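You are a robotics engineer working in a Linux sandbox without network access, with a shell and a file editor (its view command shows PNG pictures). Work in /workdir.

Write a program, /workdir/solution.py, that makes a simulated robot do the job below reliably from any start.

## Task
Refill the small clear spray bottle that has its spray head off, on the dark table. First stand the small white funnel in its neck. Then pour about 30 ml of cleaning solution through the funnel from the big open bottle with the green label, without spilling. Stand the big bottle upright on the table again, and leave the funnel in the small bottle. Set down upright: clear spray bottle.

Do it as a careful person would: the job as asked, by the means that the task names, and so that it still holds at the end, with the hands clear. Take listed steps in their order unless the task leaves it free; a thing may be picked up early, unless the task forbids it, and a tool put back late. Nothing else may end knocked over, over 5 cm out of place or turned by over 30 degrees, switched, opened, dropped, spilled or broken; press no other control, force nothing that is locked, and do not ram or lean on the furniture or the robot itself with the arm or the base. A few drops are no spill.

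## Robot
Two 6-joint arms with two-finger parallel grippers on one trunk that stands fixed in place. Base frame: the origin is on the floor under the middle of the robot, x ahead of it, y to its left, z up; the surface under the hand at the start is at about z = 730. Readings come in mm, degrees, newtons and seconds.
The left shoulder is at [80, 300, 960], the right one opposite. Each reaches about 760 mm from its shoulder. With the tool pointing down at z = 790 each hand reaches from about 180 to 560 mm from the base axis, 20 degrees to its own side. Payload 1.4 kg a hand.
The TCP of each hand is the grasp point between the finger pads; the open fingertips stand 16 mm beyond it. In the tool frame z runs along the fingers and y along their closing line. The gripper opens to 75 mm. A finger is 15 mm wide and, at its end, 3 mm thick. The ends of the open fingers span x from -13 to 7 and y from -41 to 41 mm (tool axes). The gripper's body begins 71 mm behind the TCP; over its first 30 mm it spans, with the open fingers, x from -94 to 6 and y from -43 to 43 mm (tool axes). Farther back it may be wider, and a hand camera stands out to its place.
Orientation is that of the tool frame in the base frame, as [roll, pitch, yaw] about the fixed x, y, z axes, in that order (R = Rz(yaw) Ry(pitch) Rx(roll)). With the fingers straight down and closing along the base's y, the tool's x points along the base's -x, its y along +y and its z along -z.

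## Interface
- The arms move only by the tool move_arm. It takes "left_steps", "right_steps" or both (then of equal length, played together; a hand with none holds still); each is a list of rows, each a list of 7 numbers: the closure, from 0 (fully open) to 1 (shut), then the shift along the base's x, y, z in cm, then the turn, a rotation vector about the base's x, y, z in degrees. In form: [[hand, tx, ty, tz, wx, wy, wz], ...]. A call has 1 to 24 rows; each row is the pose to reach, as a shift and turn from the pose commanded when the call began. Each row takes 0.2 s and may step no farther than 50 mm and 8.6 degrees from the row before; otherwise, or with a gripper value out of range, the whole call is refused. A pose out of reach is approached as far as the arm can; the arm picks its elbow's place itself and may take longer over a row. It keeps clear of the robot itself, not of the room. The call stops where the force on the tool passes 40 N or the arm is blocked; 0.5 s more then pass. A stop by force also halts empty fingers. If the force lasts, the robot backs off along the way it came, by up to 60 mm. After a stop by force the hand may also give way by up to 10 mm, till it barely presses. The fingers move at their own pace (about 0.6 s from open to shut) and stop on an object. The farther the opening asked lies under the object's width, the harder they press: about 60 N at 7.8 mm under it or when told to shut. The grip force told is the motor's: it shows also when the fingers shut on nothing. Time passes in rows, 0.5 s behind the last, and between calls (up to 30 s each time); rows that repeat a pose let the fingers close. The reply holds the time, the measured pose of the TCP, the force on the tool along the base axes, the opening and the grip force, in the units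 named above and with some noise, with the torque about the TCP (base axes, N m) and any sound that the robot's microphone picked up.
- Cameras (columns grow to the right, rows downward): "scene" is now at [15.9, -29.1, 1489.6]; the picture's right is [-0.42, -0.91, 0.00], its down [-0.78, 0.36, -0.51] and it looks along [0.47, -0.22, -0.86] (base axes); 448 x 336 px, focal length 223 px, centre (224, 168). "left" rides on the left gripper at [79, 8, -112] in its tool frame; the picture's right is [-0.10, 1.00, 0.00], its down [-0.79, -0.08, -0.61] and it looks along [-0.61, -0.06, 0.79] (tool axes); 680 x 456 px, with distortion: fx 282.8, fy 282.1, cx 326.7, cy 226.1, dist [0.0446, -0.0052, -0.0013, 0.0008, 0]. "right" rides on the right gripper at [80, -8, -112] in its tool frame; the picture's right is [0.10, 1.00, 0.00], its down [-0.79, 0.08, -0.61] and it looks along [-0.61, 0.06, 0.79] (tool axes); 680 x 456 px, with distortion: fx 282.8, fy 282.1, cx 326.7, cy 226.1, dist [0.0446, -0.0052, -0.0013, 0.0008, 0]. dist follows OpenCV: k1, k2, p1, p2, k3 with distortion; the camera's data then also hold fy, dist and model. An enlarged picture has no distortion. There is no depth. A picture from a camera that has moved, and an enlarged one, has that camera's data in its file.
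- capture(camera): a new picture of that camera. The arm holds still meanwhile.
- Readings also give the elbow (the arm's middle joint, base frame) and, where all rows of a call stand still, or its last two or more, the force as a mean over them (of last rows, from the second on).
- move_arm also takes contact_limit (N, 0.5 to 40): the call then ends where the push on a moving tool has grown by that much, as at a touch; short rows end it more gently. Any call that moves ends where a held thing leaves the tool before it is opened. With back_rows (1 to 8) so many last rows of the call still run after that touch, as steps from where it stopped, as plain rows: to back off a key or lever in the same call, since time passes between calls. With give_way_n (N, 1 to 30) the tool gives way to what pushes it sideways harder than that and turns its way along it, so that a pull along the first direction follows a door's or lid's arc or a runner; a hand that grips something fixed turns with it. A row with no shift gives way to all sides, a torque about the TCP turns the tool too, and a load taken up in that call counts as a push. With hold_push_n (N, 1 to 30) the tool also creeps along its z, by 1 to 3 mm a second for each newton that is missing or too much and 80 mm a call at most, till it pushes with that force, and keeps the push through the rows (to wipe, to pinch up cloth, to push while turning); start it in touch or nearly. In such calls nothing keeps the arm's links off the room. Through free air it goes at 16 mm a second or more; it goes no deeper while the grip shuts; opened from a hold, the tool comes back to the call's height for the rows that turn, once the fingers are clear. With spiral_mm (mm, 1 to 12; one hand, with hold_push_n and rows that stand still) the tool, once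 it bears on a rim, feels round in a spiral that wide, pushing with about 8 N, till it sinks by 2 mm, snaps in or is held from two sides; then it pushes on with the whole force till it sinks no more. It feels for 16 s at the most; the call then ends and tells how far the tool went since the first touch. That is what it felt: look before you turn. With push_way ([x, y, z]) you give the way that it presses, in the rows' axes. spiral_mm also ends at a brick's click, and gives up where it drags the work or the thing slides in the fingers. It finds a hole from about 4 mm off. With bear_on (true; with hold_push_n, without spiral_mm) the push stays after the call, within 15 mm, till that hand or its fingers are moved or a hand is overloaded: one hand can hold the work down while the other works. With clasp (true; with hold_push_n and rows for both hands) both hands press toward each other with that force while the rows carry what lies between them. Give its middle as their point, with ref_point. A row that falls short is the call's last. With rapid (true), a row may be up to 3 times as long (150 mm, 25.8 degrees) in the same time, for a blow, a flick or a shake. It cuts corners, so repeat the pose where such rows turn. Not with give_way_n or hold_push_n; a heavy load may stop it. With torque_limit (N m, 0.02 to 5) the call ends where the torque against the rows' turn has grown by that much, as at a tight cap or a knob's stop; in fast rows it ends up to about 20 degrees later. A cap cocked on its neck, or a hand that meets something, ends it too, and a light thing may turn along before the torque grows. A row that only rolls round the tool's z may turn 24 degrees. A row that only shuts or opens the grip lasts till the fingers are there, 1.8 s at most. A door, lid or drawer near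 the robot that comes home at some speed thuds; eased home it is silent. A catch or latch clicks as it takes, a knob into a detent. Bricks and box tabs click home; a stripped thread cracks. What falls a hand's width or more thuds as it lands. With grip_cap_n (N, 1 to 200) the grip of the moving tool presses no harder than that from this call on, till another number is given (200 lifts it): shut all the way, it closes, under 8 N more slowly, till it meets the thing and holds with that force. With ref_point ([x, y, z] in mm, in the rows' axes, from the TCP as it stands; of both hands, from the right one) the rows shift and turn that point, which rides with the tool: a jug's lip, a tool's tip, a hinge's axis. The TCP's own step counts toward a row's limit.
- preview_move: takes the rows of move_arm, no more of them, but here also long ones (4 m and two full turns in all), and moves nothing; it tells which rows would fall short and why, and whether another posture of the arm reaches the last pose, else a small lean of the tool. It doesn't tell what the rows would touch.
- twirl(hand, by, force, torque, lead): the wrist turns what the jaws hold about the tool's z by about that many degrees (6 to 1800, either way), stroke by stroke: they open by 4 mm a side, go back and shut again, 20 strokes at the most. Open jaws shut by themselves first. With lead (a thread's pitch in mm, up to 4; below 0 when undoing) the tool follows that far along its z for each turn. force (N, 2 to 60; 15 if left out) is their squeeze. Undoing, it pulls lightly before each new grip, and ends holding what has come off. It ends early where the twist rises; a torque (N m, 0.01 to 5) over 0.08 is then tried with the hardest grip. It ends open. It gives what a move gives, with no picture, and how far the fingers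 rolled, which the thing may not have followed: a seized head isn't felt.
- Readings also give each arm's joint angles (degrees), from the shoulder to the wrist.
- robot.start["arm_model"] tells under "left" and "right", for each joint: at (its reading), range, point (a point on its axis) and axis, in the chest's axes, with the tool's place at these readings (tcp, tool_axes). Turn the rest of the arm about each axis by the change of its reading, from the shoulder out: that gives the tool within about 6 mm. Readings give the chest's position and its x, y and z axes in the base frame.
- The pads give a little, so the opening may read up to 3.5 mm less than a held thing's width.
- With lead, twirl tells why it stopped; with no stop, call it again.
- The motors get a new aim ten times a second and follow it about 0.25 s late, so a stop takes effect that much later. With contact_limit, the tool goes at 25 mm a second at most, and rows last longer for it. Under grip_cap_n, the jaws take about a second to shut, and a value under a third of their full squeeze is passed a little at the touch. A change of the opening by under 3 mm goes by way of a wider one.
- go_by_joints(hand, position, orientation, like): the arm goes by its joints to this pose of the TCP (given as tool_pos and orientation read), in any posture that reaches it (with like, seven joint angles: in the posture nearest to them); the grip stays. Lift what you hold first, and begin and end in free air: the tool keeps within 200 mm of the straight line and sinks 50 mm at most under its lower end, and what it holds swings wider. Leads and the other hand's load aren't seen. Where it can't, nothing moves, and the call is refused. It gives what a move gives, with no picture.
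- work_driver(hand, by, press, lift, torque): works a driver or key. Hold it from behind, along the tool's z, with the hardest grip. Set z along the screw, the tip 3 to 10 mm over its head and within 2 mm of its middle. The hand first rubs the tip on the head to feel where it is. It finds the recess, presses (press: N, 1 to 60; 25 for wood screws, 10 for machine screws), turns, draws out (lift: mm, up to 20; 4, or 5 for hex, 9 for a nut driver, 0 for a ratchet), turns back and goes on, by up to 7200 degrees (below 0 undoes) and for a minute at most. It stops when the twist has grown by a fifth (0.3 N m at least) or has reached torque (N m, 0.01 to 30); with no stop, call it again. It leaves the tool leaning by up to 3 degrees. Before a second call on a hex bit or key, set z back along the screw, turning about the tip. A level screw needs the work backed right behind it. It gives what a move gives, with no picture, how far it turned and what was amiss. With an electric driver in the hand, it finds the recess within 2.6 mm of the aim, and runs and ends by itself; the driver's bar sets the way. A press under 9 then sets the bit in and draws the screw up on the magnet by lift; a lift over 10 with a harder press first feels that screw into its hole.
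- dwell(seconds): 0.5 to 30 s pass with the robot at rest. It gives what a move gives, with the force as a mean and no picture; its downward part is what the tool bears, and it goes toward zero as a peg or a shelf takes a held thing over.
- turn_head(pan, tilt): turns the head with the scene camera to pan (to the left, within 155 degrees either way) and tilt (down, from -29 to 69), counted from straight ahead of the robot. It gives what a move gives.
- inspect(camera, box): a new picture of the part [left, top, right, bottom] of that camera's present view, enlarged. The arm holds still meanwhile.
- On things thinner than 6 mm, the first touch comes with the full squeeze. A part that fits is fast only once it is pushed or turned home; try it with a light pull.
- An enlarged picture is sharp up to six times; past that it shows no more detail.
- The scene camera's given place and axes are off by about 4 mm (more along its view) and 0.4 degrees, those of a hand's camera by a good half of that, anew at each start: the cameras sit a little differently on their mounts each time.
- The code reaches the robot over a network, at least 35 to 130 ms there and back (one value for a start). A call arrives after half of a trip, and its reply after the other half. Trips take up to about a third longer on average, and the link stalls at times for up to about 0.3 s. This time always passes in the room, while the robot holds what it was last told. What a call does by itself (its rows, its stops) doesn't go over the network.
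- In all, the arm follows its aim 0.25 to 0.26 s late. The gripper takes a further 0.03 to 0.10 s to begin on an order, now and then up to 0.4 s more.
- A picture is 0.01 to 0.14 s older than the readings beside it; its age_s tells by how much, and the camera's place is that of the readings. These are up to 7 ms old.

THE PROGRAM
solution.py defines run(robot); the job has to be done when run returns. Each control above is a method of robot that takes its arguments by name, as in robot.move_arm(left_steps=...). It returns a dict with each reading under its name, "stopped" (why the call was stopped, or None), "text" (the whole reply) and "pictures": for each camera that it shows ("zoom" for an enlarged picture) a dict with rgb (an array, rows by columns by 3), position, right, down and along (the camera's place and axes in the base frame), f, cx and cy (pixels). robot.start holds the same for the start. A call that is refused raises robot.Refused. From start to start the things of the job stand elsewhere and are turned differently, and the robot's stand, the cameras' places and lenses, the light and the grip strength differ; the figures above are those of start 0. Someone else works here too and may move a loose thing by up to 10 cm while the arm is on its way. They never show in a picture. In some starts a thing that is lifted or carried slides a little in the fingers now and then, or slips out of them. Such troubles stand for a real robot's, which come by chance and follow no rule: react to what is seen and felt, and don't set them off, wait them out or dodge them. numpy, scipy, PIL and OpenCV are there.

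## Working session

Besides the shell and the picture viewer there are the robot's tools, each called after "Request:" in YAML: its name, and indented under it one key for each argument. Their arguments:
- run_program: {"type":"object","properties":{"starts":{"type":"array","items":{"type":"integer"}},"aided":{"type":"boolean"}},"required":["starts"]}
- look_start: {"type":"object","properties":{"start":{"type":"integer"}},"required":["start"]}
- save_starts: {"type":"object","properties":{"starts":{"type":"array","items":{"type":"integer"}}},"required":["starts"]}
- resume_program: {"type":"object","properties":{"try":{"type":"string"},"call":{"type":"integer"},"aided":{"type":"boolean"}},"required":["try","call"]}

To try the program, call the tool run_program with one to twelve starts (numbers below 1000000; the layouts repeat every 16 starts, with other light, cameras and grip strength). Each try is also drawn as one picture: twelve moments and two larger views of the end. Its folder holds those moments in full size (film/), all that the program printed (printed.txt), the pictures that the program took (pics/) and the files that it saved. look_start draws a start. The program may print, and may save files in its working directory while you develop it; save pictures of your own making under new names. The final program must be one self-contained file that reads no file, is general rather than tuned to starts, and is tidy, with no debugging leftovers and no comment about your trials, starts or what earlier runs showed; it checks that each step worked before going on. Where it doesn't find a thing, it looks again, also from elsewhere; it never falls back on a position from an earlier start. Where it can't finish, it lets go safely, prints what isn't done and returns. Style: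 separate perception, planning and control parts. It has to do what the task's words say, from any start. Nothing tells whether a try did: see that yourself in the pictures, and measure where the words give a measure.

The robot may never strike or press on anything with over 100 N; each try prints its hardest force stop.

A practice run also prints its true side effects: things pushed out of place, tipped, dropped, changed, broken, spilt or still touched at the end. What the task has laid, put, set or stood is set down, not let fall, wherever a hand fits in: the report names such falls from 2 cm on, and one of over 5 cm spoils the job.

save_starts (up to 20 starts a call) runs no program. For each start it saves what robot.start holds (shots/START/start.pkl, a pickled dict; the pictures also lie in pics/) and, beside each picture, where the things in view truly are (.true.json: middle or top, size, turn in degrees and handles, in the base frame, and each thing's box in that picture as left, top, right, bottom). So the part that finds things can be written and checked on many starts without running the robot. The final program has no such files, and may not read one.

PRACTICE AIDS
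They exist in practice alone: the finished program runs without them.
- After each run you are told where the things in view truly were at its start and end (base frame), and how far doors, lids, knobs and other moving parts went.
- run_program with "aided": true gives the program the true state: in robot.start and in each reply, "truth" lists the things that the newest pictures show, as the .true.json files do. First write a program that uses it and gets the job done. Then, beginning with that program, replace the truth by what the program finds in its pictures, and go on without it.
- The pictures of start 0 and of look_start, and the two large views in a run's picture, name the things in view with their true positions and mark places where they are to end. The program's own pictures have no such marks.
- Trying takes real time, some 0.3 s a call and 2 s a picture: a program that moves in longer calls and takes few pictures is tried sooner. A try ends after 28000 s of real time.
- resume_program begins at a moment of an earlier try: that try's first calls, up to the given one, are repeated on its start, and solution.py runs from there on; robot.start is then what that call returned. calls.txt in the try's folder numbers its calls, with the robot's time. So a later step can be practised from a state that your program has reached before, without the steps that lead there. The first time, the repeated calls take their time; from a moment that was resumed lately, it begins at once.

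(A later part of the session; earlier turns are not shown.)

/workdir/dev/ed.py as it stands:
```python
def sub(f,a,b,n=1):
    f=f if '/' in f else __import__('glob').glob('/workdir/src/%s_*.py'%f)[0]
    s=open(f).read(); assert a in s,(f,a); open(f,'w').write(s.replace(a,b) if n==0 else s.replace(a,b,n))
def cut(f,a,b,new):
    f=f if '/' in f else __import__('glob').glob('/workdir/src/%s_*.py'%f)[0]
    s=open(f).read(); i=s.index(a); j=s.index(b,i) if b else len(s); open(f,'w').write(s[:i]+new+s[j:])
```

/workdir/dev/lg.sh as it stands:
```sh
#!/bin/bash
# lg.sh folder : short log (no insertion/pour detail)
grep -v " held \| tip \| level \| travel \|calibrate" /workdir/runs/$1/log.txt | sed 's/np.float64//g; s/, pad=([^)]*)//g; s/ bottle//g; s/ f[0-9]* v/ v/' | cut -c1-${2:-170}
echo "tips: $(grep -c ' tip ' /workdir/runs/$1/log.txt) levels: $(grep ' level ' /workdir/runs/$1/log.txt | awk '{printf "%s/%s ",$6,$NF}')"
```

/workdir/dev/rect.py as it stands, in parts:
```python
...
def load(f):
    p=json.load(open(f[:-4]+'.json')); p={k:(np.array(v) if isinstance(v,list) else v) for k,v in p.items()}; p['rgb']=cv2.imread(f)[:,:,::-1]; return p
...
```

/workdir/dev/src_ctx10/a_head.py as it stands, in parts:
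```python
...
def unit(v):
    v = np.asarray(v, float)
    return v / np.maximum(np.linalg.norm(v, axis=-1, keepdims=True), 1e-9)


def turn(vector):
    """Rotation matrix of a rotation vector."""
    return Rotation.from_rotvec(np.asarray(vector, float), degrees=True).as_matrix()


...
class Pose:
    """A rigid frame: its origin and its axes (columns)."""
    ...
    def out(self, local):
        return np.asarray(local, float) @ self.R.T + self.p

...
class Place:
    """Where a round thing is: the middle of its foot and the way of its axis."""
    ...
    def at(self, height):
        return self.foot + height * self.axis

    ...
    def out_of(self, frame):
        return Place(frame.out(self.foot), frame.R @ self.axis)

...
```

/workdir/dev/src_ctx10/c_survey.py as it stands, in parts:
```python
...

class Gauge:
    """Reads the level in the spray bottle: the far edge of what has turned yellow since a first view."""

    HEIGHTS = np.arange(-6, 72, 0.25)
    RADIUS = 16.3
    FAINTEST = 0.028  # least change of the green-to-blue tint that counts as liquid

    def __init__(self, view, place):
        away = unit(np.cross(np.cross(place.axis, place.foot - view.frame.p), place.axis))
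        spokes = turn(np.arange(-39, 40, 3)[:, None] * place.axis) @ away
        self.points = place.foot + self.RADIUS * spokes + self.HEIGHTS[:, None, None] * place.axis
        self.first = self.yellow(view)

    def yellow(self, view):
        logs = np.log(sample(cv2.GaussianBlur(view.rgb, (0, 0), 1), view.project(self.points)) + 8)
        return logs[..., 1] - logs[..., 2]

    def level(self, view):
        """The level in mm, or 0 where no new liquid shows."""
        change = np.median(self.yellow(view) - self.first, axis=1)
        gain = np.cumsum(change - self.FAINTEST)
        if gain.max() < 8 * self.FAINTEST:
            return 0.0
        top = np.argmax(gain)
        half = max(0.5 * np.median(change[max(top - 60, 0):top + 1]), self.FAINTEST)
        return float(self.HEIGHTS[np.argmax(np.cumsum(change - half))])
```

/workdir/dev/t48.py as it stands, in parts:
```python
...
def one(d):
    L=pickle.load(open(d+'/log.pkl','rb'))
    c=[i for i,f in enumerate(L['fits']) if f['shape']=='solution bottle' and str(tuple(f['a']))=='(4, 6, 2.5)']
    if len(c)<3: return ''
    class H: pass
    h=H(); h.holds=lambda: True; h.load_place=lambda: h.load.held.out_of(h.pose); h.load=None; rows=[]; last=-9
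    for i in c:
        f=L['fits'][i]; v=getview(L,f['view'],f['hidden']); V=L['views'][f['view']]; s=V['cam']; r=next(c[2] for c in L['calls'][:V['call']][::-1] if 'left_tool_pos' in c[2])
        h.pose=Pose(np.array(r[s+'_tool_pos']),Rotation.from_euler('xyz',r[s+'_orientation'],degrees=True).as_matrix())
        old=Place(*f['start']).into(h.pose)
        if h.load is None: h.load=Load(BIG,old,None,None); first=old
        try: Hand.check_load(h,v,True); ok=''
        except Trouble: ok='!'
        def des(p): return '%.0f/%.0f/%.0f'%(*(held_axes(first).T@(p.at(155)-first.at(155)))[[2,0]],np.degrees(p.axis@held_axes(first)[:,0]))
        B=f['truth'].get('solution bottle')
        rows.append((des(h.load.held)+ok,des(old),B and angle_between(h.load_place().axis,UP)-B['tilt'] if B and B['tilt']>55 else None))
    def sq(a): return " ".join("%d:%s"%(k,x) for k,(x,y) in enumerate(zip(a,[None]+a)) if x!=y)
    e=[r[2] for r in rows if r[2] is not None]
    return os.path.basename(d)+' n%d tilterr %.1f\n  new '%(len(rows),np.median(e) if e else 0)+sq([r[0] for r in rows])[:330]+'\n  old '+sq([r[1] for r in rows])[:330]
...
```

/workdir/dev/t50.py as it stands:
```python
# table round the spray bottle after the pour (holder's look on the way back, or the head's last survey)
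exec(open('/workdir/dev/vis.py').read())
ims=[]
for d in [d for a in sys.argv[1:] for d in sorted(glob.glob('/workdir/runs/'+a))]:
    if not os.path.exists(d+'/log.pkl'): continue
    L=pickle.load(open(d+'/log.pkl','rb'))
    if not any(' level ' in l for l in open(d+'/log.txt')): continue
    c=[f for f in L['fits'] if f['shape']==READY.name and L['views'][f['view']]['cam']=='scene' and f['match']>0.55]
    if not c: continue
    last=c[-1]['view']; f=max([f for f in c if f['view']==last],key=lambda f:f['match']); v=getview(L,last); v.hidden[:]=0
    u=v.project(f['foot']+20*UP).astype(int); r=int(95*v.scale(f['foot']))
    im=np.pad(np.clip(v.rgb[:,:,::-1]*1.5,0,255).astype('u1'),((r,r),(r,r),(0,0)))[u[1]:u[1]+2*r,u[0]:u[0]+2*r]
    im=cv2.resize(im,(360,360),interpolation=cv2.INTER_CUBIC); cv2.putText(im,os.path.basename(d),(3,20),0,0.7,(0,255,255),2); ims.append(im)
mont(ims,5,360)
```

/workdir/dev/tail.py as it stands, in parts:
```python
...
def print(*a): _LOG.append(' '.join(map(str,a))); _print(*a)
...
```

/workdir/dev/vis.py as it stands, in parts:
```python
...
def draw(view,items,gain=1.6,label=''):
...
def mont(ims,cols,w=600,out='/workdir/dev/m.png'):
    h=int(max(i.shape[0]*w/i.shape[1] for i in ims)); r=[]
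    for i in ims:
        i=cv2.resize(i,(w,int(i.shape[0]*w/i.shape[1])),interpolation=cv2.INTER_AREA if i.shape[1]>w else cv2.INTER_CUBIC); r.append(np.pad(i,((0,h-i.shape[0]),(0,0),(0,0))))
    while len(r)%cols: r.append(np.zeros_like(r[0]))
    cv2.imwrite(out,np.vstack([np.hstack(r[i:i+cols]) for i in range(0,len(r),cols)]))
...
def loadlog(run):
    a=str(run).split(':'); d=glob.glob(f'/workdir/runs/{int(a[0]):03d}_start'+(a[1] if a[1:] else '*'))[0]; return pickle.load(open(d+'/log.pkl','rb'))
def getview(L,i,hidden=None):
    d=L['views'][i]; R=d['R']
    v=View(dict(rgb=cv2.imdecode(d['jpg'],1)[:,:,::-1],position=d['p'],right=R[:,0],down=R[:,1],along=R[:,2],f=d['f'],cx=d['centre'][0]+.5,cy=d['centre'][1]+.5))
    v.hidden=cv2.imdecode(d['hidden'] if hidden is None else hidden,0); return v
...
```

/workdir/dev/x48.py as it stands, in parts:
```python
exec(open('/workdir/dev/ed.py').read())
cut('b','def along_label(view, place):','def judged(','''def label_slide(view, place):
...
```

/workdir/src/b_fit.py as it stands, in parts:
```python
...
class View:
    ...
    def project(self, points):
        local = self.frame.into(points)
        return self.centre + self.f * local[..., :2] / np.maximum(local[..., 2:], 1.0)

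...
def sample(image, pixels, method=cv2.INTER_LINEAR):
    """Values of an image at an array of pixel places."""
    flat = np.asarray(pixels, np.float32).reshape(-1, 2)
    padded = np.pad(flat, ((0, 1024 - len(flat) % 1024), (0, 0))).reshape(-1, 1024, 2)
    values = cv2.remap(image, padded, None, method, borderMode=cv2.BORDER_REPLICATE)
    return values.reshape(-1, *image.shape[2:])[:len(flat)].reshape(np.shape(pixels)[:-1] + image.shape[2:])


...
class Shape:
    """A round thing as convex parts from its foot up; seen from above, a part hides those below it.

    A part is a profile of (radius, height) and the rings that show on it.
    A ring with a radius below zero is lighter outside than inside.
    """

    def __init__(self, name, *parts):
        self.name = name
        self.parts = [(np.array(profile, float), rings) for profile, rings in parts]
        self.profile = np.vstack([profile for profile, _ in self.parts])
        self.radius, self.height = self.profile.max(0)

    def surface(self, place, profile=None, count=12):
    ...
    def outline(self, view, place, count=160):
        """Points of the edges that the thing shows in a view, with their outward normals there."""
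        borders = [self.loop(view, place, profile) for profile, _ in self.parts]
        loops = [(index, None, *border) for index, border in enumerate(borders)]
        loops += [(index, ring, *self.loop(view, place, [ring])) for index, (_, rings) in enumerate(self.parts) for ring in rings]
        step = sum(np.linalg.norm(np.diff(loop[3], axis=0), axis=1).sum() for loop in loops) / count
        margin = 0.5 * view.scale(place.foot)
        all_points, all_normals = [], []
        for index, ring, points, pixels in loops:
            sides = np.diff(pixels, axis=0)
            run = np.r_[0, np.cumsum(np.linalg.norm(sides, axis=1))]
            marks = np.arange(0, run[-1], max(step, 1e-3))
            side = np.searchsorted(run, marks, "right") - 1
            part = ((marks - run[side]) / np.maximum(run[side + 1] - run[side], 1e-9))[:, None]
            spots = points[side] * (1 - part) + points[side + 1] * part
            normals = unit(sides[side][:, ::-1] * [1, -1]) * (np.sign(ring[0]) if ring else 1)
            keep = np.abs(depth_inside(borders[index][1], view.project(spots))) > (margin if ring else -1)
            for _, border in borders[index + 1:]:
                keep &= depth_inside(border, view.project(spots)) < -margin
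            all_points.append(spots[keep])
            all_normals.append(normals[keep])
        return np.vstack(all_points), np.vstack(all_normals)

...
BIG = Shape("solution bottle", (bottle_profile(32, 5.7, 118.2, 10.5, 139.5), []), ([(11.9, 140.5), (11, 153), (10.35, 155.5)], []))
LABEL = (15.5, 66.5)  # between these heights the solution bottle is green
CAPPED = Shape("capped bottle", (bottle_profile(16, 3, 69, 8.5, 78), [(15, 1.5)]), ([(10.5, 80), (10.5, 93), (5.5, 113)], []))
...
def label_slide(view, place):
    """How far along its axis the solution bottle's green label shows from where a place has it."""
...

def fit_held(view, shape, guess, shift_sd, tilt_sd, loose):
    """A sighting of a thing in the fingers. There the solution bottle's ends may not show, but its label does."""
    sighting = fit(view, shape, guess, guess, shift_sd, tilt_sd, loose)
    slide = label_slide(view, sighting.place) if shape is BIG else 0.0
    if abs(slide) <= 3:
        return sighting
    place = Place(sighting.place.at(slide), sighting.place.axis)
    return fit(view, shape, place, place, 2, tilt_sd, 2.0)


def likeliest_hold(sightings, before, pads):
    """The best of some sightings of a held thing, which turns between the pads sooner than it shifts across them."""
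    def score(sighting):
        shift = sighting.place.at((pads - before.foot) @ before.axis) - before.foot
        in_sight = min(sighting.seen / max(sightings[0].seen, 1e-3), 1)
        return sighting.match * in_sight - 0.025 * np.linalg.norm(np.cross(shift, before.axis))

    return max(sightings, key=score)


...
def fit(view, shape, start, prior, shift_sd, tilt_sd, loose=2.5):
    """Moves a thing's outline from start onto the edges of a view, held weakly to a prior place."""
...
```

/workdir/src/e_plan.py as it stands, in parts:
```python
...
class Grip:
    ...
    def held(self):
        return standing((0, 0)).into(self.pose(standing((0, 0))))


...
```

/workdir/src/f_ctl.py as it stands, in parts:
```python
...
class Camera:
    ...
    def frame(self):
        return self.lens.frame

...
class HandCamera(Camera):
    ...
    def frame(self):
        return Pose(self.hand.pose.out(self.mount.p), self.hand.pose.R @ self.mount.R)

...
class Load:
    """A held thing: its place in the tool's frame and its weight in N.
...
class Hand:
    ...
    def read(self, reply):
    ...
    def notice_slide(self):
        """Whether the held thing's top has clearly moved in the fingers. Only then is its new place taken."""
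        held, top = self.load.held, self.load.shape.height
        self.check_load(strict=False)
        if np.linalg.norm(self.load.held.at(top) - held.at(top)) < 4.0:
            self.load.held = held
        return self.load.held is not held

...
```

```bash
cd /workdir && cat dev/tr.py; python3 - <<'EOF'
exec(open('/workdir/dev/vis.py').read())
L=loadlog('38:131')
for a,b in ((80,92),(109,121)):
  for i in range(a,b):
    n,k,r=L['calls'][i]
    B=[t for t in r.get('truth',[]) if t['name']=='solution bottle']
    rows=k.get('left_steps')
    print(i+1,n,{x:y for x,y in k.items() if 'steps' not in x and x!='box'},len(rows) if rows else '',np.round(rows[-1],1) if rows else '',r.get('t'),r.get('left_tool_pos'),r.get('left_opening'),r.get('left_grip_force'),r.get('left_wrist_force'),B and (B[0]['centre'],B[0]['tilt']),r.get('sound',''))
print(L['calls'][85][2]['text'][:900])
EOF
```

```text
# tr.py run:start call0 call1 : truth of F,S,B over calls
exec(open('/workdir/dev/vis.py').read())
L=loadlog(sys.argv[1]); N={'small white funnel':'F','white-topped spray bottle':'S','solution bottle':'B'}
for i,(n,k,r) in enumerate(L['calls']):
    if int(sys.argv[2])<=i<=int(sys.argv[3]) and n=='inspect':
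        print(i+1,k['camera'],' '.join('%s%s t%d'%(N[t['name']],[int(x) for x in t['centre']],t['tilt']) for t in r.get('truth',[]) if t['name'] in N))
81 inspect {'camera': 'left'}   None None None None None ([476.0, 317.0, 808.0], 0) 
82 move_arm {'grip_cap_n': 50.0} 2 [0.1 0.  0.  0.  0.  0.  0. ] 128.5 [474.5, 319.8, 811.0] 69.1 0.0 [-1.0, 0.0, -1.6] ([476.0, 317.0, 808.0], 0) 
83 move_arm {} 6 [0.3 0.  0.  0.  0.  0.  0. ] 130.3 [474.6, 319.7, 811.1] 62.1 46.8 [0.4, -0.9, -1.3] ([476.0, 318.0, 808.0], 0) 
84 inspect {'camera': 'left'}   None None None None None ([476.0, 318.0, 808.0], 0) 
85 move_arm {} 7 [ 0.3  0.8  0.   4.3  0.  -4.3 -0. ] 132.5 [474.4, 319.6, 837.8] 62.1 47.0 [2.1, -0.1, -7.1] ([475.0, 318.0, 833.0], 0) 
86 move_arm {} 6 [ 0.3 -1.1 -0.4  5.6 -0.1 -0.7  0.4] 135.1 [470.9, 318.3, 907.4] 50.0 0.1 [-0.5, 0.7, -0.5] ([472.0, 319.0, 808.0], 0) 
87 move_arm {} 2 [0. 0. 0. 0. 0. 0. 0.] 136.4 [470.8, 318.0, 907.5] 75.2 0.1 [-0.2, 0.8, -0.7] ([472.0, 319.0, 808.0], 0) 
88 move_arm {} 9 [ 0.  -6.2 -1.1  2.3 -0.1 -0.1  0.1] 138.8 [412.2, 308.0, 932.3] 75.2 0.0 [4.2, 0.8, -0.4] ([472.0, 319.0, 808.0], 0) 
89 move_arm {} 14 [  0.  -18.5  -1.3  16.3  -1.4  39.7 -10.6] 142.3 [225.2, 294.8, 1091.4] 75.2 0.0 [-1.8, -0.4, -4.3] ([472.0, 319.0, 808.0], 0) 
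90 move_arm {}   146.2 [225.2, 294.7, 1091.6] 75.2 0.0 [0.0, 1.1, -2.3] ([472.0, 319.0, 808.0], 0) 
91 turn_head {'pan': 0.0, 'tilt': 69.0}   147.2 [225.2, 294.7, 1091.6] 75.2 0.1 [-0.2, 0.0, -3.6] ([472.0, 319.0, 808.0], 0) 
92 inspect {'camera': 'scene'}   None None None None None ([472.0, 319.0, 808.0], 0) 
110 inspect {'camera': 'left'}   None None None None None ([472.0, 319.0, 808.0], 0) 
111 move_arm {'grip_cap_n': 50.0} 2 [0.1 0.  0.  0.  0.  0.  0. ] 182.9 [471.1, 319.2, 814.8] 68.9 0.1 [-2.1, 0.3, 2.3] ([472.0, 319.0, 808.0], 0) 
112 move_arm {} 6 [0.3 0.  0.  0.  0.  0.  0. ] 184.7 [471.3, 319.1, 814.9] 61.5 46.9 [-2.7, 0.0, 1.9] ([472.0, 319.0, 808.0], 0) 
113 inspect {'camera': 'left'}   None None None None None ([472.0, 319.0, 808.0], 0) 
114 move_arm {} 6 [ 0.3  0.7  0.3  4.5  0.7 -4.5 -0.7] 186.7 [468.6, 320.2, 837.8] 61.5 46.9 [2.7, 0.3, -7.3] ([469.0, 319.0, 829.0], 0) 
115 move_arm {} 6 [ 0.3 -1.2  0.4  5.5  0.3 -0.4  0.1] 188.5 [454.4, 323.1, 888.4] 61.5 47.0 [-0.4, -1.9, -9.3] ([454.0, 321.0, 879.0], 1) 
116 move_arm {} 7 [ 0.3 -3.8  1.   6.6  0.3  0.1 -0.1] 191.4 [425.0, 333.5, 970.5] 50.6 0.0 [-0.5, -0.9, -0.7] ([429.0, 295.0, 808.0], 0) 
117 move_arm {} 2 [0. 0. 0. 0. 0. 0. 0.] 192.5 [425.7, 333.8, 971.7] 75.2 0.0 [0.0, 0.3, -0.2] ([429.0, 295.0, 808.0], 0) 
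118 move_arm {} 13 [  0.  -20.5  -3.8  12.3   3.9  39.1  15.3] 195.8 [222.0, 295.4, 1091.9] 75.2 0.1 [-0.1, 1.5, -3.2] ([429.0, 295.0, 808.0], 0) 
119 move_arm {}   198.2 [222.0, 295.4, 1092.0] 75.2 0.1 [-1.0, 1.4, -1.9] ([429.0, 295.0, 808.0], 0) 
120 move_arm {}   202.1 [222.1, 295.4, 1092.2] 75.2 0.1 [0.0, 1.0, -1.8] ([429.0, 295.0, 808.0], 0) 
121 turn_head {'pan': 0.0, 'tilt': 69.0}   203.2 [222.1, 295.4, 1092.3] 75.2 0.0 [-0.5, 1.6, -2.1] ([429.0, 295.0, 808.0], 0) 
t: 135.1
left_tool_pos: [470.9, 318.3, 907.4]
left_orientation: [-173.8, 70.2, -164.3]
left_wrist_force: [-0.5, 0.7, -0.5]
left_ft_torque: [0.02, 0.0, 0.01]
left_opening: 50.0
left_grip_force: 0.1
left_joint angles: [0.5, 4.2, 0.0, 149.7, -43.9, 99.1, 5.5]
left_elbow: [98.8, 300.7, 1222.9]
right_tool_pos: [345.8, -172.2, 969.3]
right_orientation: [-179.9, 34.2, -119.9]
right_wrist_force: [-1.0, -0.7, -0.7]
right_ft_torque: [0.0, 0.0, -0.03]
right_opening: 74.3
right_grip_force: 0.1
right_joint angles: [16.9, -7.7, 0.0, 116.9, 44.4, 67.5, -37.7]
right_elbow: [44.4, -304.1, 1220.6]
left joints allow a turn about the tool's z of: [120.0, -110.0]
chest position: [-0.1, -0.0, 959.9]
chest axes: [[1.0, 0.0, 0.0], [0.0, 1.0, 0.0], [0.0, 0.0, 1.0]]
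head pan, tilt: [-0.1, 68.8]
stopped in row 6 (left hand): the held thing left the tool; the commanded pose is now the measured one
```

```bash
cd /workdir && grep " held " runs/038_start134/log.txt | grep " B\[" | head -50 | awk '{$2="";$5="";print}' | cut -c1-140
```

```text
140.6  f187 v32  [-3.2 0.2 -2.5] [-49.6 0.9 -28.7] s0.42 m0.79 open 62.4 51.5 | at [ 683.6 -209.8 805.8] t3.0 B[680, -210, 808] t0
146.8  f190 v33  [-2.3 0.8 -2.8] [-49.7 0.8 -28.5] s0.40 m0.84 open 61.8 51.9 | at [ 634.8 -216.1 952.7] t4.0 B[630, -218, 954] t1
155.4  f193 v34  [-1.2 -0.3 -5.9] [-47.3 -0.3 -32.3] s0.40 m0.92 open 61.0 51.7 | at [ 328.1 -264.3 923.4] t58.6 B[324, -265, 920] t58
158.2  f208 v36  [-0.8 -0.3 -6.4] [-47. -0.3 -32.8] s0.39 m0.93 open 61.0 51.3 | at [ 333.6 -269.7 920.5] t62.4 B[330, -270, 917] t62
164.0  f221 v38  [-3.4 -0. -9.7] [-45.9 -0. -34.3] s0.42 m0.75 open 61.0 51.0 | at [ 239.6 -292.6 893.2] t71.5 B[236, -297, 885] t73
166.6  f231 v41  [ -3.4 0.1 -10.1] [-45.3 0.2 -35.1] s0.41 m0.65 open 61.0 51.5 | at [ 239.2 -296.6 891.9] t73.3 B[236, -301, 884] t75
168.3  f234 v43  [-4. -0.2 -9.7] [-46.3 -0.2 -33.8] s0.42 m0.66 open 61.0 51.7 | at [ 241.8 -294.4 891.7] t75.2 B[238, -300, 884] t76
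170.0  f237 v45  [ -4.5 0.1 -10.6] [-45.4 0.3 -35. ] s0.41 m0.70 open 61.0 51.0 | at [ 242. -293. 892.2] t75.1 B[239, -299, 884] t77
171.7  f240 v47  [ -4.7 0.2 -10.8] [-45.5 0.4 -34.9] s0.42 m0.71 open 61.0 51.4 | at [ 242.1 -290.3 892.1] t76.0 B[239, -296, 884] t78
173.4  f243 v49  [ -5.4 0.3 -10.2] [-46.1 0.4 -34. ] s0.42 m0.69 open 61.0 51.0 | at [ 242.3 -290.7 892.1] t77.8 B[239, -297, 885] t78
175.1  f257 v51  [ -4. 0.1 -10. ] [-45.6 0.2 -34.7] s0.45 m0.48 open 61.0 51.6 | at [ 241.7 -294. 892.3] t78.4 B[239, -299, 884] t80
177.1  f270 v53  [ -3.8 -0.3 -11.1] [-44.3 -0.5 -36.3] s0.44 m0.49 open 61.0 50.9 | at [ 243.3 -293.7 893.4] t76.9 B[240, -299, 885] t80
182.8  f283 v55  [-4. -0. -9.7] [-46. 0.1 -34.1] s0.44 m0.67 open 61.0 51.6 | at [ 245.3 -298. 895.1] t73.2 B[242, -302, 888] t74
185.1  f297 v56  [ -4.1 0.1 -10.6] [-45.3 0.2 -35.1] s0.44 m0.51 open 61.0 51.1 | at [ 243.2 -295.3 893.4] t74.0 B[240, -300, 885] t76
186.9  f300 v58  [ -4.7 0.1 -10.7] [-45.5 0.3 -34.9] s0.40 m0.70 open 61.0 51.7 | at [ 241. -293.1 892.8] t75.0 B[238, -299, 885] t77
188.4  f303 v60  [ -4.9 0.2 -10.6] [-45.6 0.3 -34.7] s0.40 m0.65 open 61.0 51.7 | at [ 243.7 -290.8 892.8] t75.7 B[241, -297, 885] t77
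190.1  f306 v62  [ -5.2 0.2 -10.7] [-45.6 0.4 -34.7] s0.41 m0.68 open 61.0 51.2 | at [ 242.8 -291. 892.4] t76.1 B[240, -297, 885] t78
191.9  f320 v64  [ -4.6 0.2 -10.5] [-45.5 0.4 -34.9] s0.44 m0.50 open 61.0 51.0 | at [ 242.6 -292. 892.6] t77.3 B[240, -298, 885] t79
194.1  f333 v66  [ -4.9 0.3 -10.2] [-45.7 0.5 -34.6] s0.45 m0.51 open 61.0 51.1 | at [ 241. -292.9 891.5] t78.1 B[238, -299, 884] t79
195.9  f346 v68  [ -4.5 0.4 -10.3] [-45.4 0.6 -34.9] s0.45 m0.50 open 61.0 51.5 | at [ 241.7 -293.5 892.7] t78.4 B[239, -299, 885] t80
197.8  f360 v70  [ -3.7 0.3 -10.1] [-45.2 0.4 -35.2] s0.45 m0.51 open 61.0 51.0 | at [ 242.4 -295.1 893.3] t78.5 B[240, -300, 885] t80
199.8  f373 v72  [ -5. 0.3 -10.4] [-45.7 0.4 -34.5] s0.44 m0.51 open 61.0 51.1 | at [ 242. -293.8 893.4] t80.1 B[239, -300, 886] t81
201.8  f387 v74  [-2. 0.1 -6.7] [-47.2 0. -32.4] s0.46 m0.54 open 61.0 51.0 | at [ 242.8 -297.1 892.4] t83.3 B[239, -299, 887] t82
207.8  f392 v76  [-2.8 0. -9.7] [-45.4 0.2 -34.9] s0.42 m0.70 open 61.0 51.3 | at [ 244. -294.1 898.9] t69.6 B[241, -297, 892] t72
211.1  f405 v77  [-0.6 0. -6.3] [-46.8 0.1 -33.1] s0.45 m0.50 open 61.0 51.2 | at [ 242.2 -298.6 890.9] t79.8 B[239, -299, 885] t79
216.7  f411 v79  [-2.8 0.1 -9.8] [-45.3 0.3 -35.1] s0.42 m0.67 open 61.0 51.8 | at [ 243.6 -294.8 900.6] t65.7 B[241, -297, 893] t68
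219.9  f414 v80  [ -4.5 0.2 -11.1] [-45.2 0.4 -35.2] s0.40 m0.67 open 61.0 51.0 | at [ 241.2 -293.6 893. ] t72.5 B[238, -299, 885] t75
221.6  f427 v82  [ -4.6 0.2 -11. ] [-45.3 0.4 -35.1] s0.48 m0.73 open 61.0 51.8 | at [ 241.8 -292.7 893.1] t73.6 B[239, -298, 885] t75
223.4  f440 v84  [ -4.5 0.2 -11.1] [-45.2 0.4 -35.2] s0.45 m0.67 open 61.0 50.7 | at [ 242.3 -292.2 893.6] t74.1 B[240, -298, 885] t76
225.2  f453 v86  [ -4.1 0.2 -10.9] [-44.9 0.4 -35.6] s0.46 m0.46 open 61.0 52.0 | at [ 242.1 -293. 893.1] t74.3 B[239, -299, 885] t77
227.0  f456 v88  [ -4.5 0.2 -10.8] [-45.2 0.4 -35.2] s0.40 m0.65 open 61.0 50.8 | at [ 242.5 -292.7 892.7] t75.4 B[240, -299, 884] t77
228.5  f469 v90  [ -4.1 0.2 -11. ] [-45. 0.5 -35.5] s0.42 m0.52 open 61.0 51.6 | at [ 243.4 -290.8 893.3] t75.7 B[241, -296, 885] t78
230.4  f481 v92  [ -4.4 0.2 -10.8] [-45.1 0.5 -35.3] s0.44 m0.46 open 61.0 51.3 | at [ 242.9 -290.9 892.8] t76.5 B[240, -297, 885] t79
232.4  f494 v94  [-1. 0.1 -8. ] [-45.5 0.3 -34.8] s0.45 m0.55 open 61.0 50.9 | at [ 242.2 -295.4 891.4] t78.1 B[239, -297, 884] t80
234.4  f498 v96  [-0.5 -0. -6.8] [-46.5 -0.1 -33.5] s0.40 m0.59 open 61.0 51.5 | at [ 242.3 -296.7 890.5] t80.3 B[239, -297, 884] t80
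239.8  f504 v98  [-3. -0. -9.4] [-45.7 0.1 -34.6] s0.42 m0.73 open 61.0 51.1 | at [ 244.2 -294.4 898.6] t68.2 B[241, -297, 891] t70
242.9  f507 v99  [ -4.8 0.2 -11.1] [-45.3 0.4 -35. ] s0.41 m0.67 open 61.0 51.5 | at [ 240.9 -292.3 893.3] t73.3 B[238, -298, 885] t75
244.6  f520 v101  [ -4.6 0.1 -11.1] [-45.4 0.3 -35. ] s0.48 m0.50 open 61.0 50.9 | at [ 242.4 -292.5 892.9] t74.5 B[239, -299, 885] t76
246.6  f523 v103  [ -5. 0.1 -11.1] [-45.5 0.3 -34.8] s0.42 m0.65 open 61.0 51.6 | at [ 241.8 -291.5 892.5] t75.2 B[239, -298, 884] t77
248.1  f536 v105  [ -4.3 0.1 -10.7] [-45.2 0.3 -35.2] s0.50 m0.47 open 61.0 51.3 | at [ 241.2 -291.4 892.3] t75.3 B[238, -297, 884] t77
250.2  f549 v107  [ -4.4 0.1 -10.7] [-45.2 0.3 -35.2] s0.48 m0.48 open 61.0 50.9 | at [ 241.8 -291.2 892.8] t76.0 B[239, -297, 884] t78
252.4  f562 v109  [-4.1 0.1 -9.9] [-45.7 0.3 -34.6] s0.45 m0.51 open 61.0 51.4 | at [ 242.7 -292. 892.3] t77.7 B[240, -297, 885] t79
254.3  f577 v111  [-0.9 0.1 -8.1] [-45.3 0.3 -35.1] s0.45 m0.48 open 61.0 51.5 | at [ 243.3 -295.9 892.7] t77.4 B[240, -298, 885] t79
256.6  f593 v113  [-1.9 -0.1 -7. ] [-47.2 -0.2 -32.4] s0.46 m0.48 open 61.0 51.2 | at [ 242. -295.8 890.4] t81.4 B[239, -298, 884] t80
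262.3  f597 v115  [-0.4 -0. -6.7] [-46.4 0.1 -33.6] s0.39 m0.71 open 61.0 51.9 | at [ 244.7 -297.8 897.5] t68.7 B[241, -297, 892] t69
265.2  f613 v116  [ -4.3 0.2 -10.7] [-45.3 0.4 -35.1] s0.48 m0.28 open 61.0 51.3 | at [ 240.9 -290.9 893.3] t73.0 B[238, -296, 885] t75
270.7  f626 v118  [ -2.6 0. -10. ] [-45. 0.2 -35.4] s0.48 m0.47 open 61.0 51.4 | at [ 245.5 -299.3 899.4] t65.6 B[243, -302, 892] t68
273.9  f629 v119  [ -4. 0. -10.2] [-45.6 0.2 -34.7] s0.42 m0.65 open 61.0 51.1 | at [ 243.7 -293.7 894. ] t72.3 B[240, -299, 886] t74
275.4  f632 v121  [ -4. 0.1 -11. ] [-45.1 0.4 -35.3] s0.41 m0.66 open 61.0 51.2 | at [ 242.5 -294.2 893.6] t72.1 B[240, -300, 885] t74
277.0  f645 v123  [ -4.5 0.2 -11.3] [-45.1 0.4 -35.3] s0.47 m0.59 open 61.0 51.3 | at [ 241.6 -293.3 892.6] t72.8 B[239, -299, 884] t75
```

```bash
cd /workdir && cat > dev/t52.py <<'EOF'
# show logged held estimates: run:start  view indices (the 'v' number in the log minus 1)
exec(open('/workdir/dev/vis.py').read())
import re
run=sys.argv[1]; L=loadlog(run); d=glob.glob('/workdir/runs/%03d_start%s'%(int(run.split(':')[0]),run.split(':')[1]))[0]; ims=[]
for l in open(d+'/log.txt'):
    w=l.split()
    if ' held ' in l and w[3][1:] in sys.argv[2:]:
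        nums=[float(x) for x in re.findall(r'-?\d+\.?\d*',l.split(' held ')[1])[:6]]; V=L['views'][int(w[3][1:])-1]; s=V['cam']
        r=next(c[2] for c in L['calls'][:V['call']][::-1] if 'left_tool_pos' in c[2])
        pose=Pose(np.array(r[s+'_tool_pos']),Rotation.from_euler('xyz',r[s+'_orientation'],degrees=True).as_matrix())
        ax=unit(nums[3:]); pl=Place(np.array(nums[:3])-78*ax,ax).out_of(pose); v=getview(L,int(w[3][1:])-1)
        lab=Shape('l',([(32,LABEL[0]),(32,LABEL[1])],[(32,LABEL[0]),(32,LABEL[1])]))
        ims.append(draw(v,[(BIG,pl,(0,0,255)),(lab,pl,(0,255,255))],1.3,w[3]+' '+str(nums)))
mont(ims,3,620)
EOF
python3 dev/t52.py 38:134 33 36 38 49 74 96
```

```text
(no output)
```

View /workdir/dev/m.png

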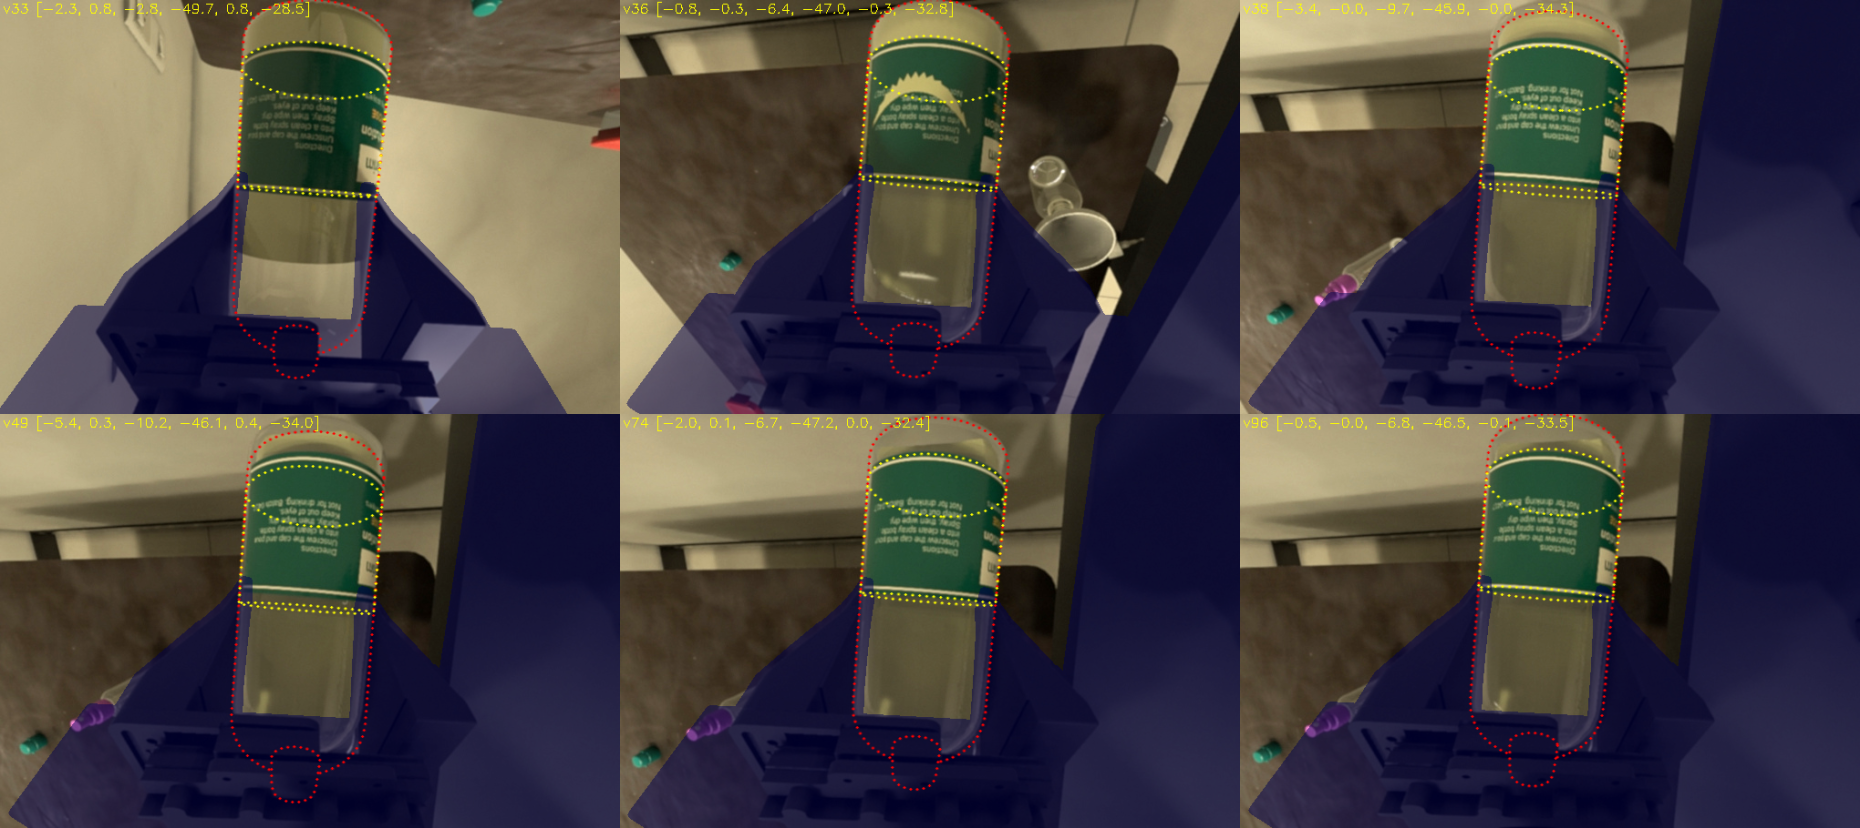

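```bash
cd /workdir && python3 - <<'EOF'
exec(open('/workdir/dev/vis.py').read())
L=loadlog('38:131')
for i in range(213,228):
    n,k,r=L['calls'][i]
    B=[t for t in r.get('truth',[]) if t['name']=='solution bottle']
    rows=k.get('right_steps')
    print(i+1,n,len(rows) if rows else '',np.round(rows[-1],1) if rows else '',r.get('t'),r.get('right_tool_pos'),r.get('right_opening'),r.get('right_grip_force'),r.get('right_wrist_force'),B and (B[0]['centre'],B[0]['tilt'],B[0]['foot_top_z']),[l for l in r['text'].split('\n') if 'hear' in l or 'sound' in l])
print([ (i+1,l) for i,c in enumerate(L['calls']) for l in c[2]['text'].split('\n') if 'thud' in l or 'sound' in l or 'heard' in l])
EOF
grep -l "left the tool" runs/*/printed.txt; grep -h "left the tool" runs/*/printed.txt | grep move_arm | cut -c1-70
```

```text
214 inspect   None None None None None ([414.0, 83.0, 914.0], 60, [837.0, 991.0]) []
215 move_arm 15 [  0.3  -0.3   8.6   4.    7.5 -35.1  19.8] 308.5 [406.9, 163.2, 936.3] 63.5 45.4 [3.5, 2.6, -2.2] ([407.0, 168.0, 936.0], 30, [846.0, 1026.0]) []
216 move_arm 15 [  0.3  -0.7   8.3   1.4   4.3 -33.6  18.4] 312.0 [398.6, 246.6, 958.0] 63.5 45.7 [-0.2, -0.7, -0.7] ([396.0, 252.0, 961.0], 3, [880.0, 1041.0]) []
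217 inspect   None None None None None ([396.0, 252.0, 961.0], 3, [880.0, 1041.0]) []
218 move_arm 14 [  0.3   2.7   4.1 -10.3  -0.9   4.4  -0. ] 315.6 [422.2, 287.9, 852.1] 63.5 45.9 [-6.1, -8.6, -2.2] ([418.0, 293.0, 853.0], 1, [775.0, 932.0]) []
219 inspect   None None None None None ([418.0, 293.0, 853.0], 1, [775.0, 932.0]) []
220 move_arm 5 [ 0.3  0.3  0.1 -3.2 -0.  -0.1 -0.1] 317.4 [424.2, 287.7, 820.6] 63.5 45.5 [-1.9, -2.3, -1.0] ([420.0, 292.0, 821.0], 1, [743.0, 900.0]) []
221 move_arm 7 [ 0.3 -0.1 -0.4 -2.1 -1.4  0.3 -0.2] 319.4 [423.8, 286.4, 806.8] 63.5 46.2 [-4.9, -7.1, 0.1] ([420.0, 290.0, 808.0], 1, [730.0, 887.0]) []
222 move_arm 2 [ 0.3 -0.6 -0.9 -2.6 -3.5  2.3  0. ] 320.5 [423.5, 286.0, 805.7] 63.5 45.7 [-6.4, -10.1, 4.6] ([420.0, 290.0, 808.0], 1, [730.0, 887.0]) []
223 move_arm 5 [0. 0. 0. 0. 0. 0. 0.] 322.5 [424.7, 286.6, 804.9] 74.8 0.0 [-4.1, -5.5, 1.7] ([419.0, 290.0, 808.0], 0, [730.0, 885.0]) []
224 move_arm 11 [ 0.  -2.6 -4.5  4.8  0.7 -0.5  0.2] 325.3 [397.5, 239.4, 835.8] 74.8 0.0 [6.2, 8.9, -2.8] ([419.0, 290.0, 808.0], 0, [730.0, 885.0]) []
225 move_arm 17 [  0.  -11.6 -29.2  19.9 -33.2  18.5   5.7] 330.1 [285.3, -49.5, 1042.0] 74.8 0.0 [1.9, 2.1, -0.5] ([419.0, 290.0, 808.0], 0, [730.0, 885.0]) []
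226 move_arm 17 [  0.   -6.1 -24.7   4.9   2.1 -10.7 -63.5] 334.0 [225.4, -299.5, 1095.8] 74.8 0.0 [0.7, 2.0, 1.6] ([419.0, 290.0, 808.0], 0, [730.0, 885.0]) []
227 move_arm   338.4 [225.3, -299.6, 1095.6] 74.8 0.2 [1.3, 1.4, 1.0] ([419.0, 290.0, 808.0], 0, [730.0, 885.0]) []
228 turn_head   339.4 [225.3, -299.6, 1095.6] 74.8 0.1 [1.8, 1.7, 1.4] ([419.0, 290.0, 808.0], 0, [730.0, 885.0]) []
[]
runs/034_start95/printed.txt
runs/037_start124/printed.txt
runs/038_start131/printed.txt
   [93 move_arm] stopped in row 7 (right hand): the held thing left th
   [274 move_arm] stopped in row 10 (right hand): the held thing left 
   [86 move_arm] stopped in row 6 (left hand): the held thing left the
   [116 move_arm] stopped in row 7 (left hand): the held thing left th
```

```bash
cd /workdir && dev/lg.sh 034_start95 150 | tail -12; python3 dev/t50.py '038_start*'
```

```text
   [181 move_arm] None ['left hand out of reach, approached as far as the arm can: row 1 (row 1: the arm would meet the other arm; short by 17.0 mm an
   [182 move_arm] None ['left hand out of reach, approached as far as the arm can: row 1 (row 1: the arm would meet the other arm; short by 6.0 mm and
   [183 move_arm] None ['left hand out of reach, approached as far as the arm can: row 1 (row 1: the arm would meet the other arm; short by 5.0 mm and
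   [184 move_arm] None ['left hand out of reach, approached as far as the arm can: row 1 (row 1: the arm would meet the other arm; short by 6.0 mm and
   [185 move_arm] None ['left hand out of reach, approached as far as the arm can: row 1 (row 1: the arm would meet the other arm; short by 5.0 mm and
   [186 move_arm] None ['left hand out of reach, approached as far as the arm can: row 1 (row 1: the arm would meet the other arm; short by 6.0 mm and
   [187 move_arm] None ['left hand out of reach, approached as far as the arm can: row 1 (row 1: the arm would meet the other arm; short by 5.0 mm and
   [188 move_arm] None ['left hand out of reach, approached as far as the arm can: row 1 (row 1: the arm would meet the other arm; short by 6.0 mm and
   [189 move_arm] None ['left hand out of reach, approached as far as the arm can: row 1 (row 1: the arm would meet the other arm; short by 6.0 mm and
   [190 move_arm] None ['left hand out of reach, approached as far as the arm can: row 1 (row 1: the arm would meet the other arm; short by 6.0 mm and
Not done: only 0 ml have been poured.
tips: 14 levels: 
```

View /workdir/dev/m.png

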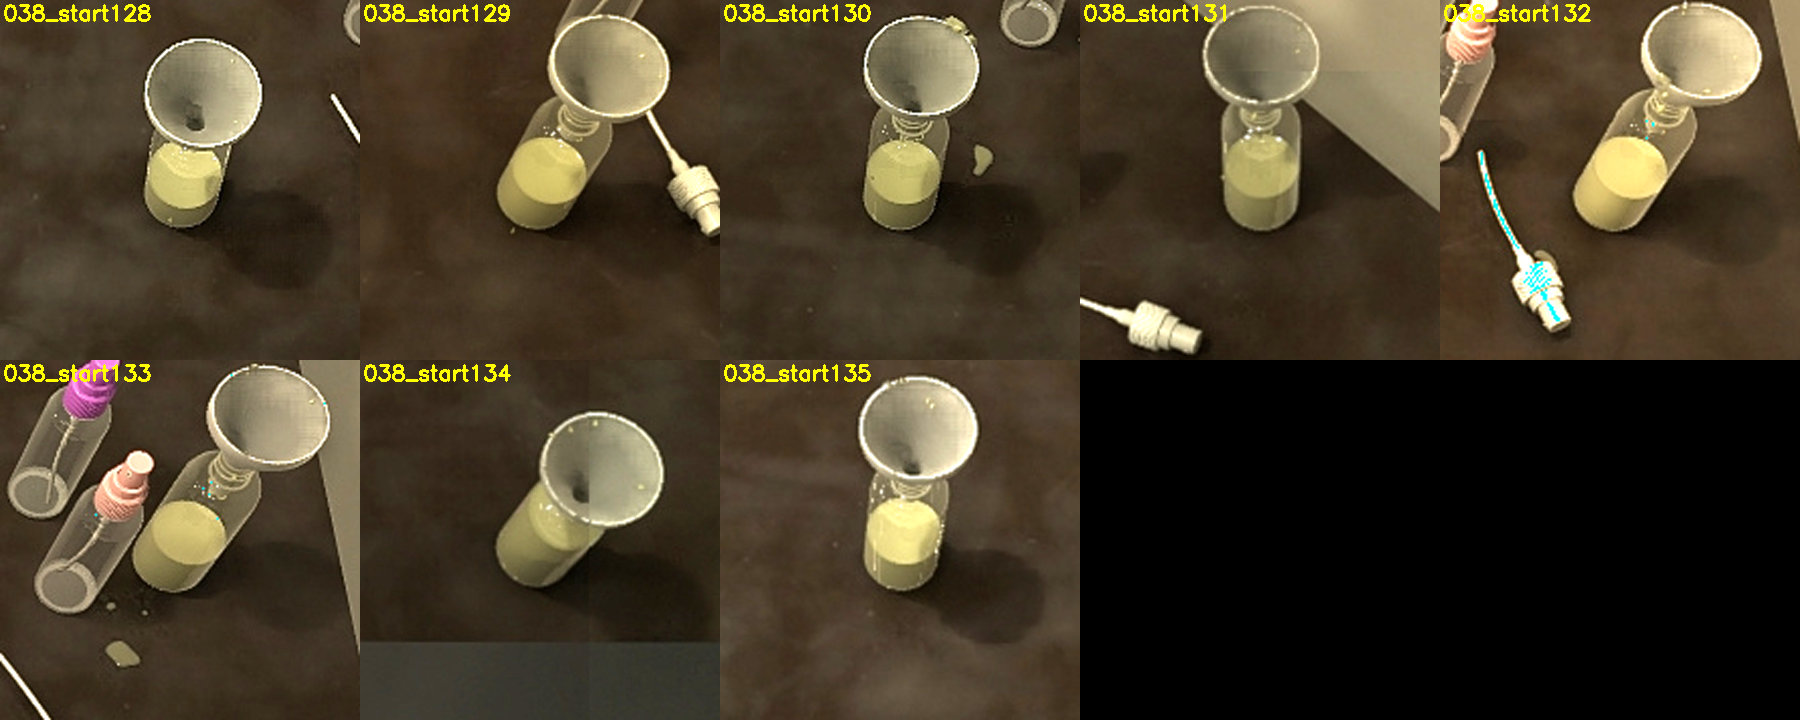

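```bash
cd /workdir && cat > dev/x49.py <<'EOF'
exec(open('/workdir/dev/ed.py').read())
cut('b','def fit_held(','def likeliest_hold(','''def fit_held(view, shape, guess, shift_sd, tilt_sd, loose):
    """A sighting of a thing in the fingers. There the solution bottle's ends hardly show, but its label does."""
    if shape is not BIG:
        return fit(view, shape, guess, guess, shift_sd, tilt_sd, loose)
    for _ in range(2):
        sighting = fit(view, BIG_SIDES, guess, guess, shift_sd, tilt_sd, loose)
        slide = label_slide(view, sighting.place)
        guess = Place(sighting.place.at(slide), sighting.place.axis)
        if abs(slide) < 3:
            break
    return replace(sighting, place=guess)


''')
sub('b','''    def __init__(self, name, *parts):
        self.name = name
''','''    def __init__(self, name, *parts, lowest=-1.0):
        self.name, self.lowest = name, lowest
''')
sub('b','''    A ring with a radius below zero is lighter outside than inside.
''','''    A ring with a radius below zero is lighter outside than inside. Edges below the lowest height are left out.
''')
sub('b','''            for _, border in borders[index + 1:]:''','''            keep &= (spots - place.foot) @ place.axis > self.lowest
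            for _, border in borders[index + 1:]:''')
sub('b','''LABEL = (''','''BIG_SIDES = Shape("solution bottle's sides", *BIG.parts, lowest=5.0)  # the foot is easily taken for the liquid's edge
LABEL = (''')
sub('f','held.at(top)) < 4.0','held.at(top)) < 6.0')
# gauge
cut('c','class Gauge:',None,'''class Gauge:
    """Reads the level in the spray bottle: the far edge of what has turned yellow since a first view, above a known level."""

    RADIUS = 16.3
    FAINTEST = 0.028  # least change of the green-to-blue tint that counts as liquid

    def __init__(self, view, place, known):
        away = unit(np.cross(np.cross(place.axis, place.foot - view.frame.p), place.axis))
        spokes = turn(np.arange(-39, 40, 3)[:, None] * place.axis) @ away
        self.heights = np.arange(known - 6, 72, 0.25)
        self.points = place.foot + self.RADIUS * spokes + self.heights[:, None, None] * place.axis
        self.first = self.yellow(view)

    def yellow(self, view):
        logs = np.log(sample(cv2.GaussianBlur(view.rgb, (0, 0), 1), view.project(self.points)) + 8)
        return logs[..., 1] - logs[..., 2]

    def level(self, view):
        """The level in mm, or 0 where no new liquid shows."""
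        change = np.median(self.yellow(view) - self.first, axis=1)
        gain = np.cumsum(change - self.FAINTEST)
        if gain.max() < 8 * self.FAINTEST:
            return 0.0
        top = np.argmax(gain)
        half = max(0.5 * np.median(change[max(top - 60, 0):top + 1]), self.FAINTEST)
        return float(self.heights[np.argmax(np.cumsum(change - half))])
''')
EOF
python3 dev/x49.py; export OMP_NUM_THREADS=1 OPENBLAS_NUM_THREADS=1
sed -i "s/f\['shape'\]=='solution bottle' and str/f['shape'].startswith('solution bottle') and str/; s/if len(c)<3: return ''/c=list({L['fits'][i]['view']:i for i in c[::-1]}.values())[::-1]\n    if len(c)<3: return ''/" dev/t48.py
python3 - <<'EOF'
s=open('/workdir/dev/t48.py').read()
s=s.replace("if h.load is None: h.load=Load(BIG,old,None,None); first=old","if h.load is None or not any(c[0]=='inspect' for c in L['calls'][V['call']-2:V['call']-1]) and 'grip_cap_n' in L['calls'][V['call']-3][1]: h.load=Load(BIG,old,None,None); first=old")
s=s.replace("rows.append((des","tops.append(h.load.held.at(155)); rows.append((des").replace("rows=[]; last","rows=[]; tops=[]; last")
s=s.replace("    e=[r[2]","    j=np.linalg.norm(np.diff(tops,axis=0),axis=1); J=' jumps '+' '.join('%d:%.0f'%(k+1,x) for k,x in enumerate(j) if x>3.5)+' !'*sum('!' in r[0] for r in rows)\n    if os.environ.get('J'): return os.path.basename(d)+' n%d'%len(rows)+J+' end '+rows[-1][0]\n    e=[r[2]")
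open('/workdir/dev/t48.py','w').write(s)
EOF
time J=1 python3 dev/t48.py '03[3-8]_start*' | cut -c1-250
```

```text
033_start80 n22 jumps 2:10 end 1/-3/-3
033_start84 n29 jumps 5:4 7:34 end 1/-9/-4
033_start87 n19 jumps  end 1/-6/-3
033_start90 n24 jumps  end 2/-8/-3
033_start94 n24 jumps 19:4 22:9 end -7/-11/-7
033_start95 n23 jumps 3:5 22:4 end -3/-14/-12
034_start85 n39 jumps 13:8 16:4 end -0/-16/-10
034_start94 n24 jumps 23:5 end -5/-8/-4
035_start102 n21 jumps 2:4 4:4 19:8 end 1/6/3
035_start105 n21 jumps 2:5 end -0/-13/-7
035_start107 n49 jumps 1:7 5:6 21:13 end -17/-22/-17
035_start108 n28 jumps 1:5 3:4 4:6 26:6 end -5/-7/-7
035_start111 n22 jumps 2:6 20:4 end 0/1/-0
035_start97 n22 jumps 4:4 end -1/-5/-6
035_start98 n23 jumps 5:4 end 0/-6/-4
035_start99 n21 jumps  end 2/-2/-1
036_start116 n23 jumps  end -0/-3/-2
036_start123 n22 jumps 2:18 3:5 20:15 21:6 end -25/-26/-34
037_start117 n35 jumps 2:5 5:5 9:4 26:4 end 3/4/0
037_start124 n36 jumps 1:4 2:4 34:4 end 1/-2/-3
038_start128 n22 jumps 1:5 2:6 20:6 end 0/2/1
038_start129 n22 jumps  end 1/-5/-2
038_start130 n25 jumps 2:15 23:4 end -3/-11/-17
038_start131 n26 jumps 1:4 4:4 end 1/-8/-5
038_start132 n25 jumps  end 2/-1/-1
038_start133 n22 jumps  end 1/-1/-1
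038_start134 n89 jumps 2:4 4:4 53:4 57:4 59:4 60:4 61:8 62:7 end -4/0/-3
038_start135 n20 jumps  end 2/-2/-1
real	1m1.853s
user	1m40.161s
sys	0m2.745s
```

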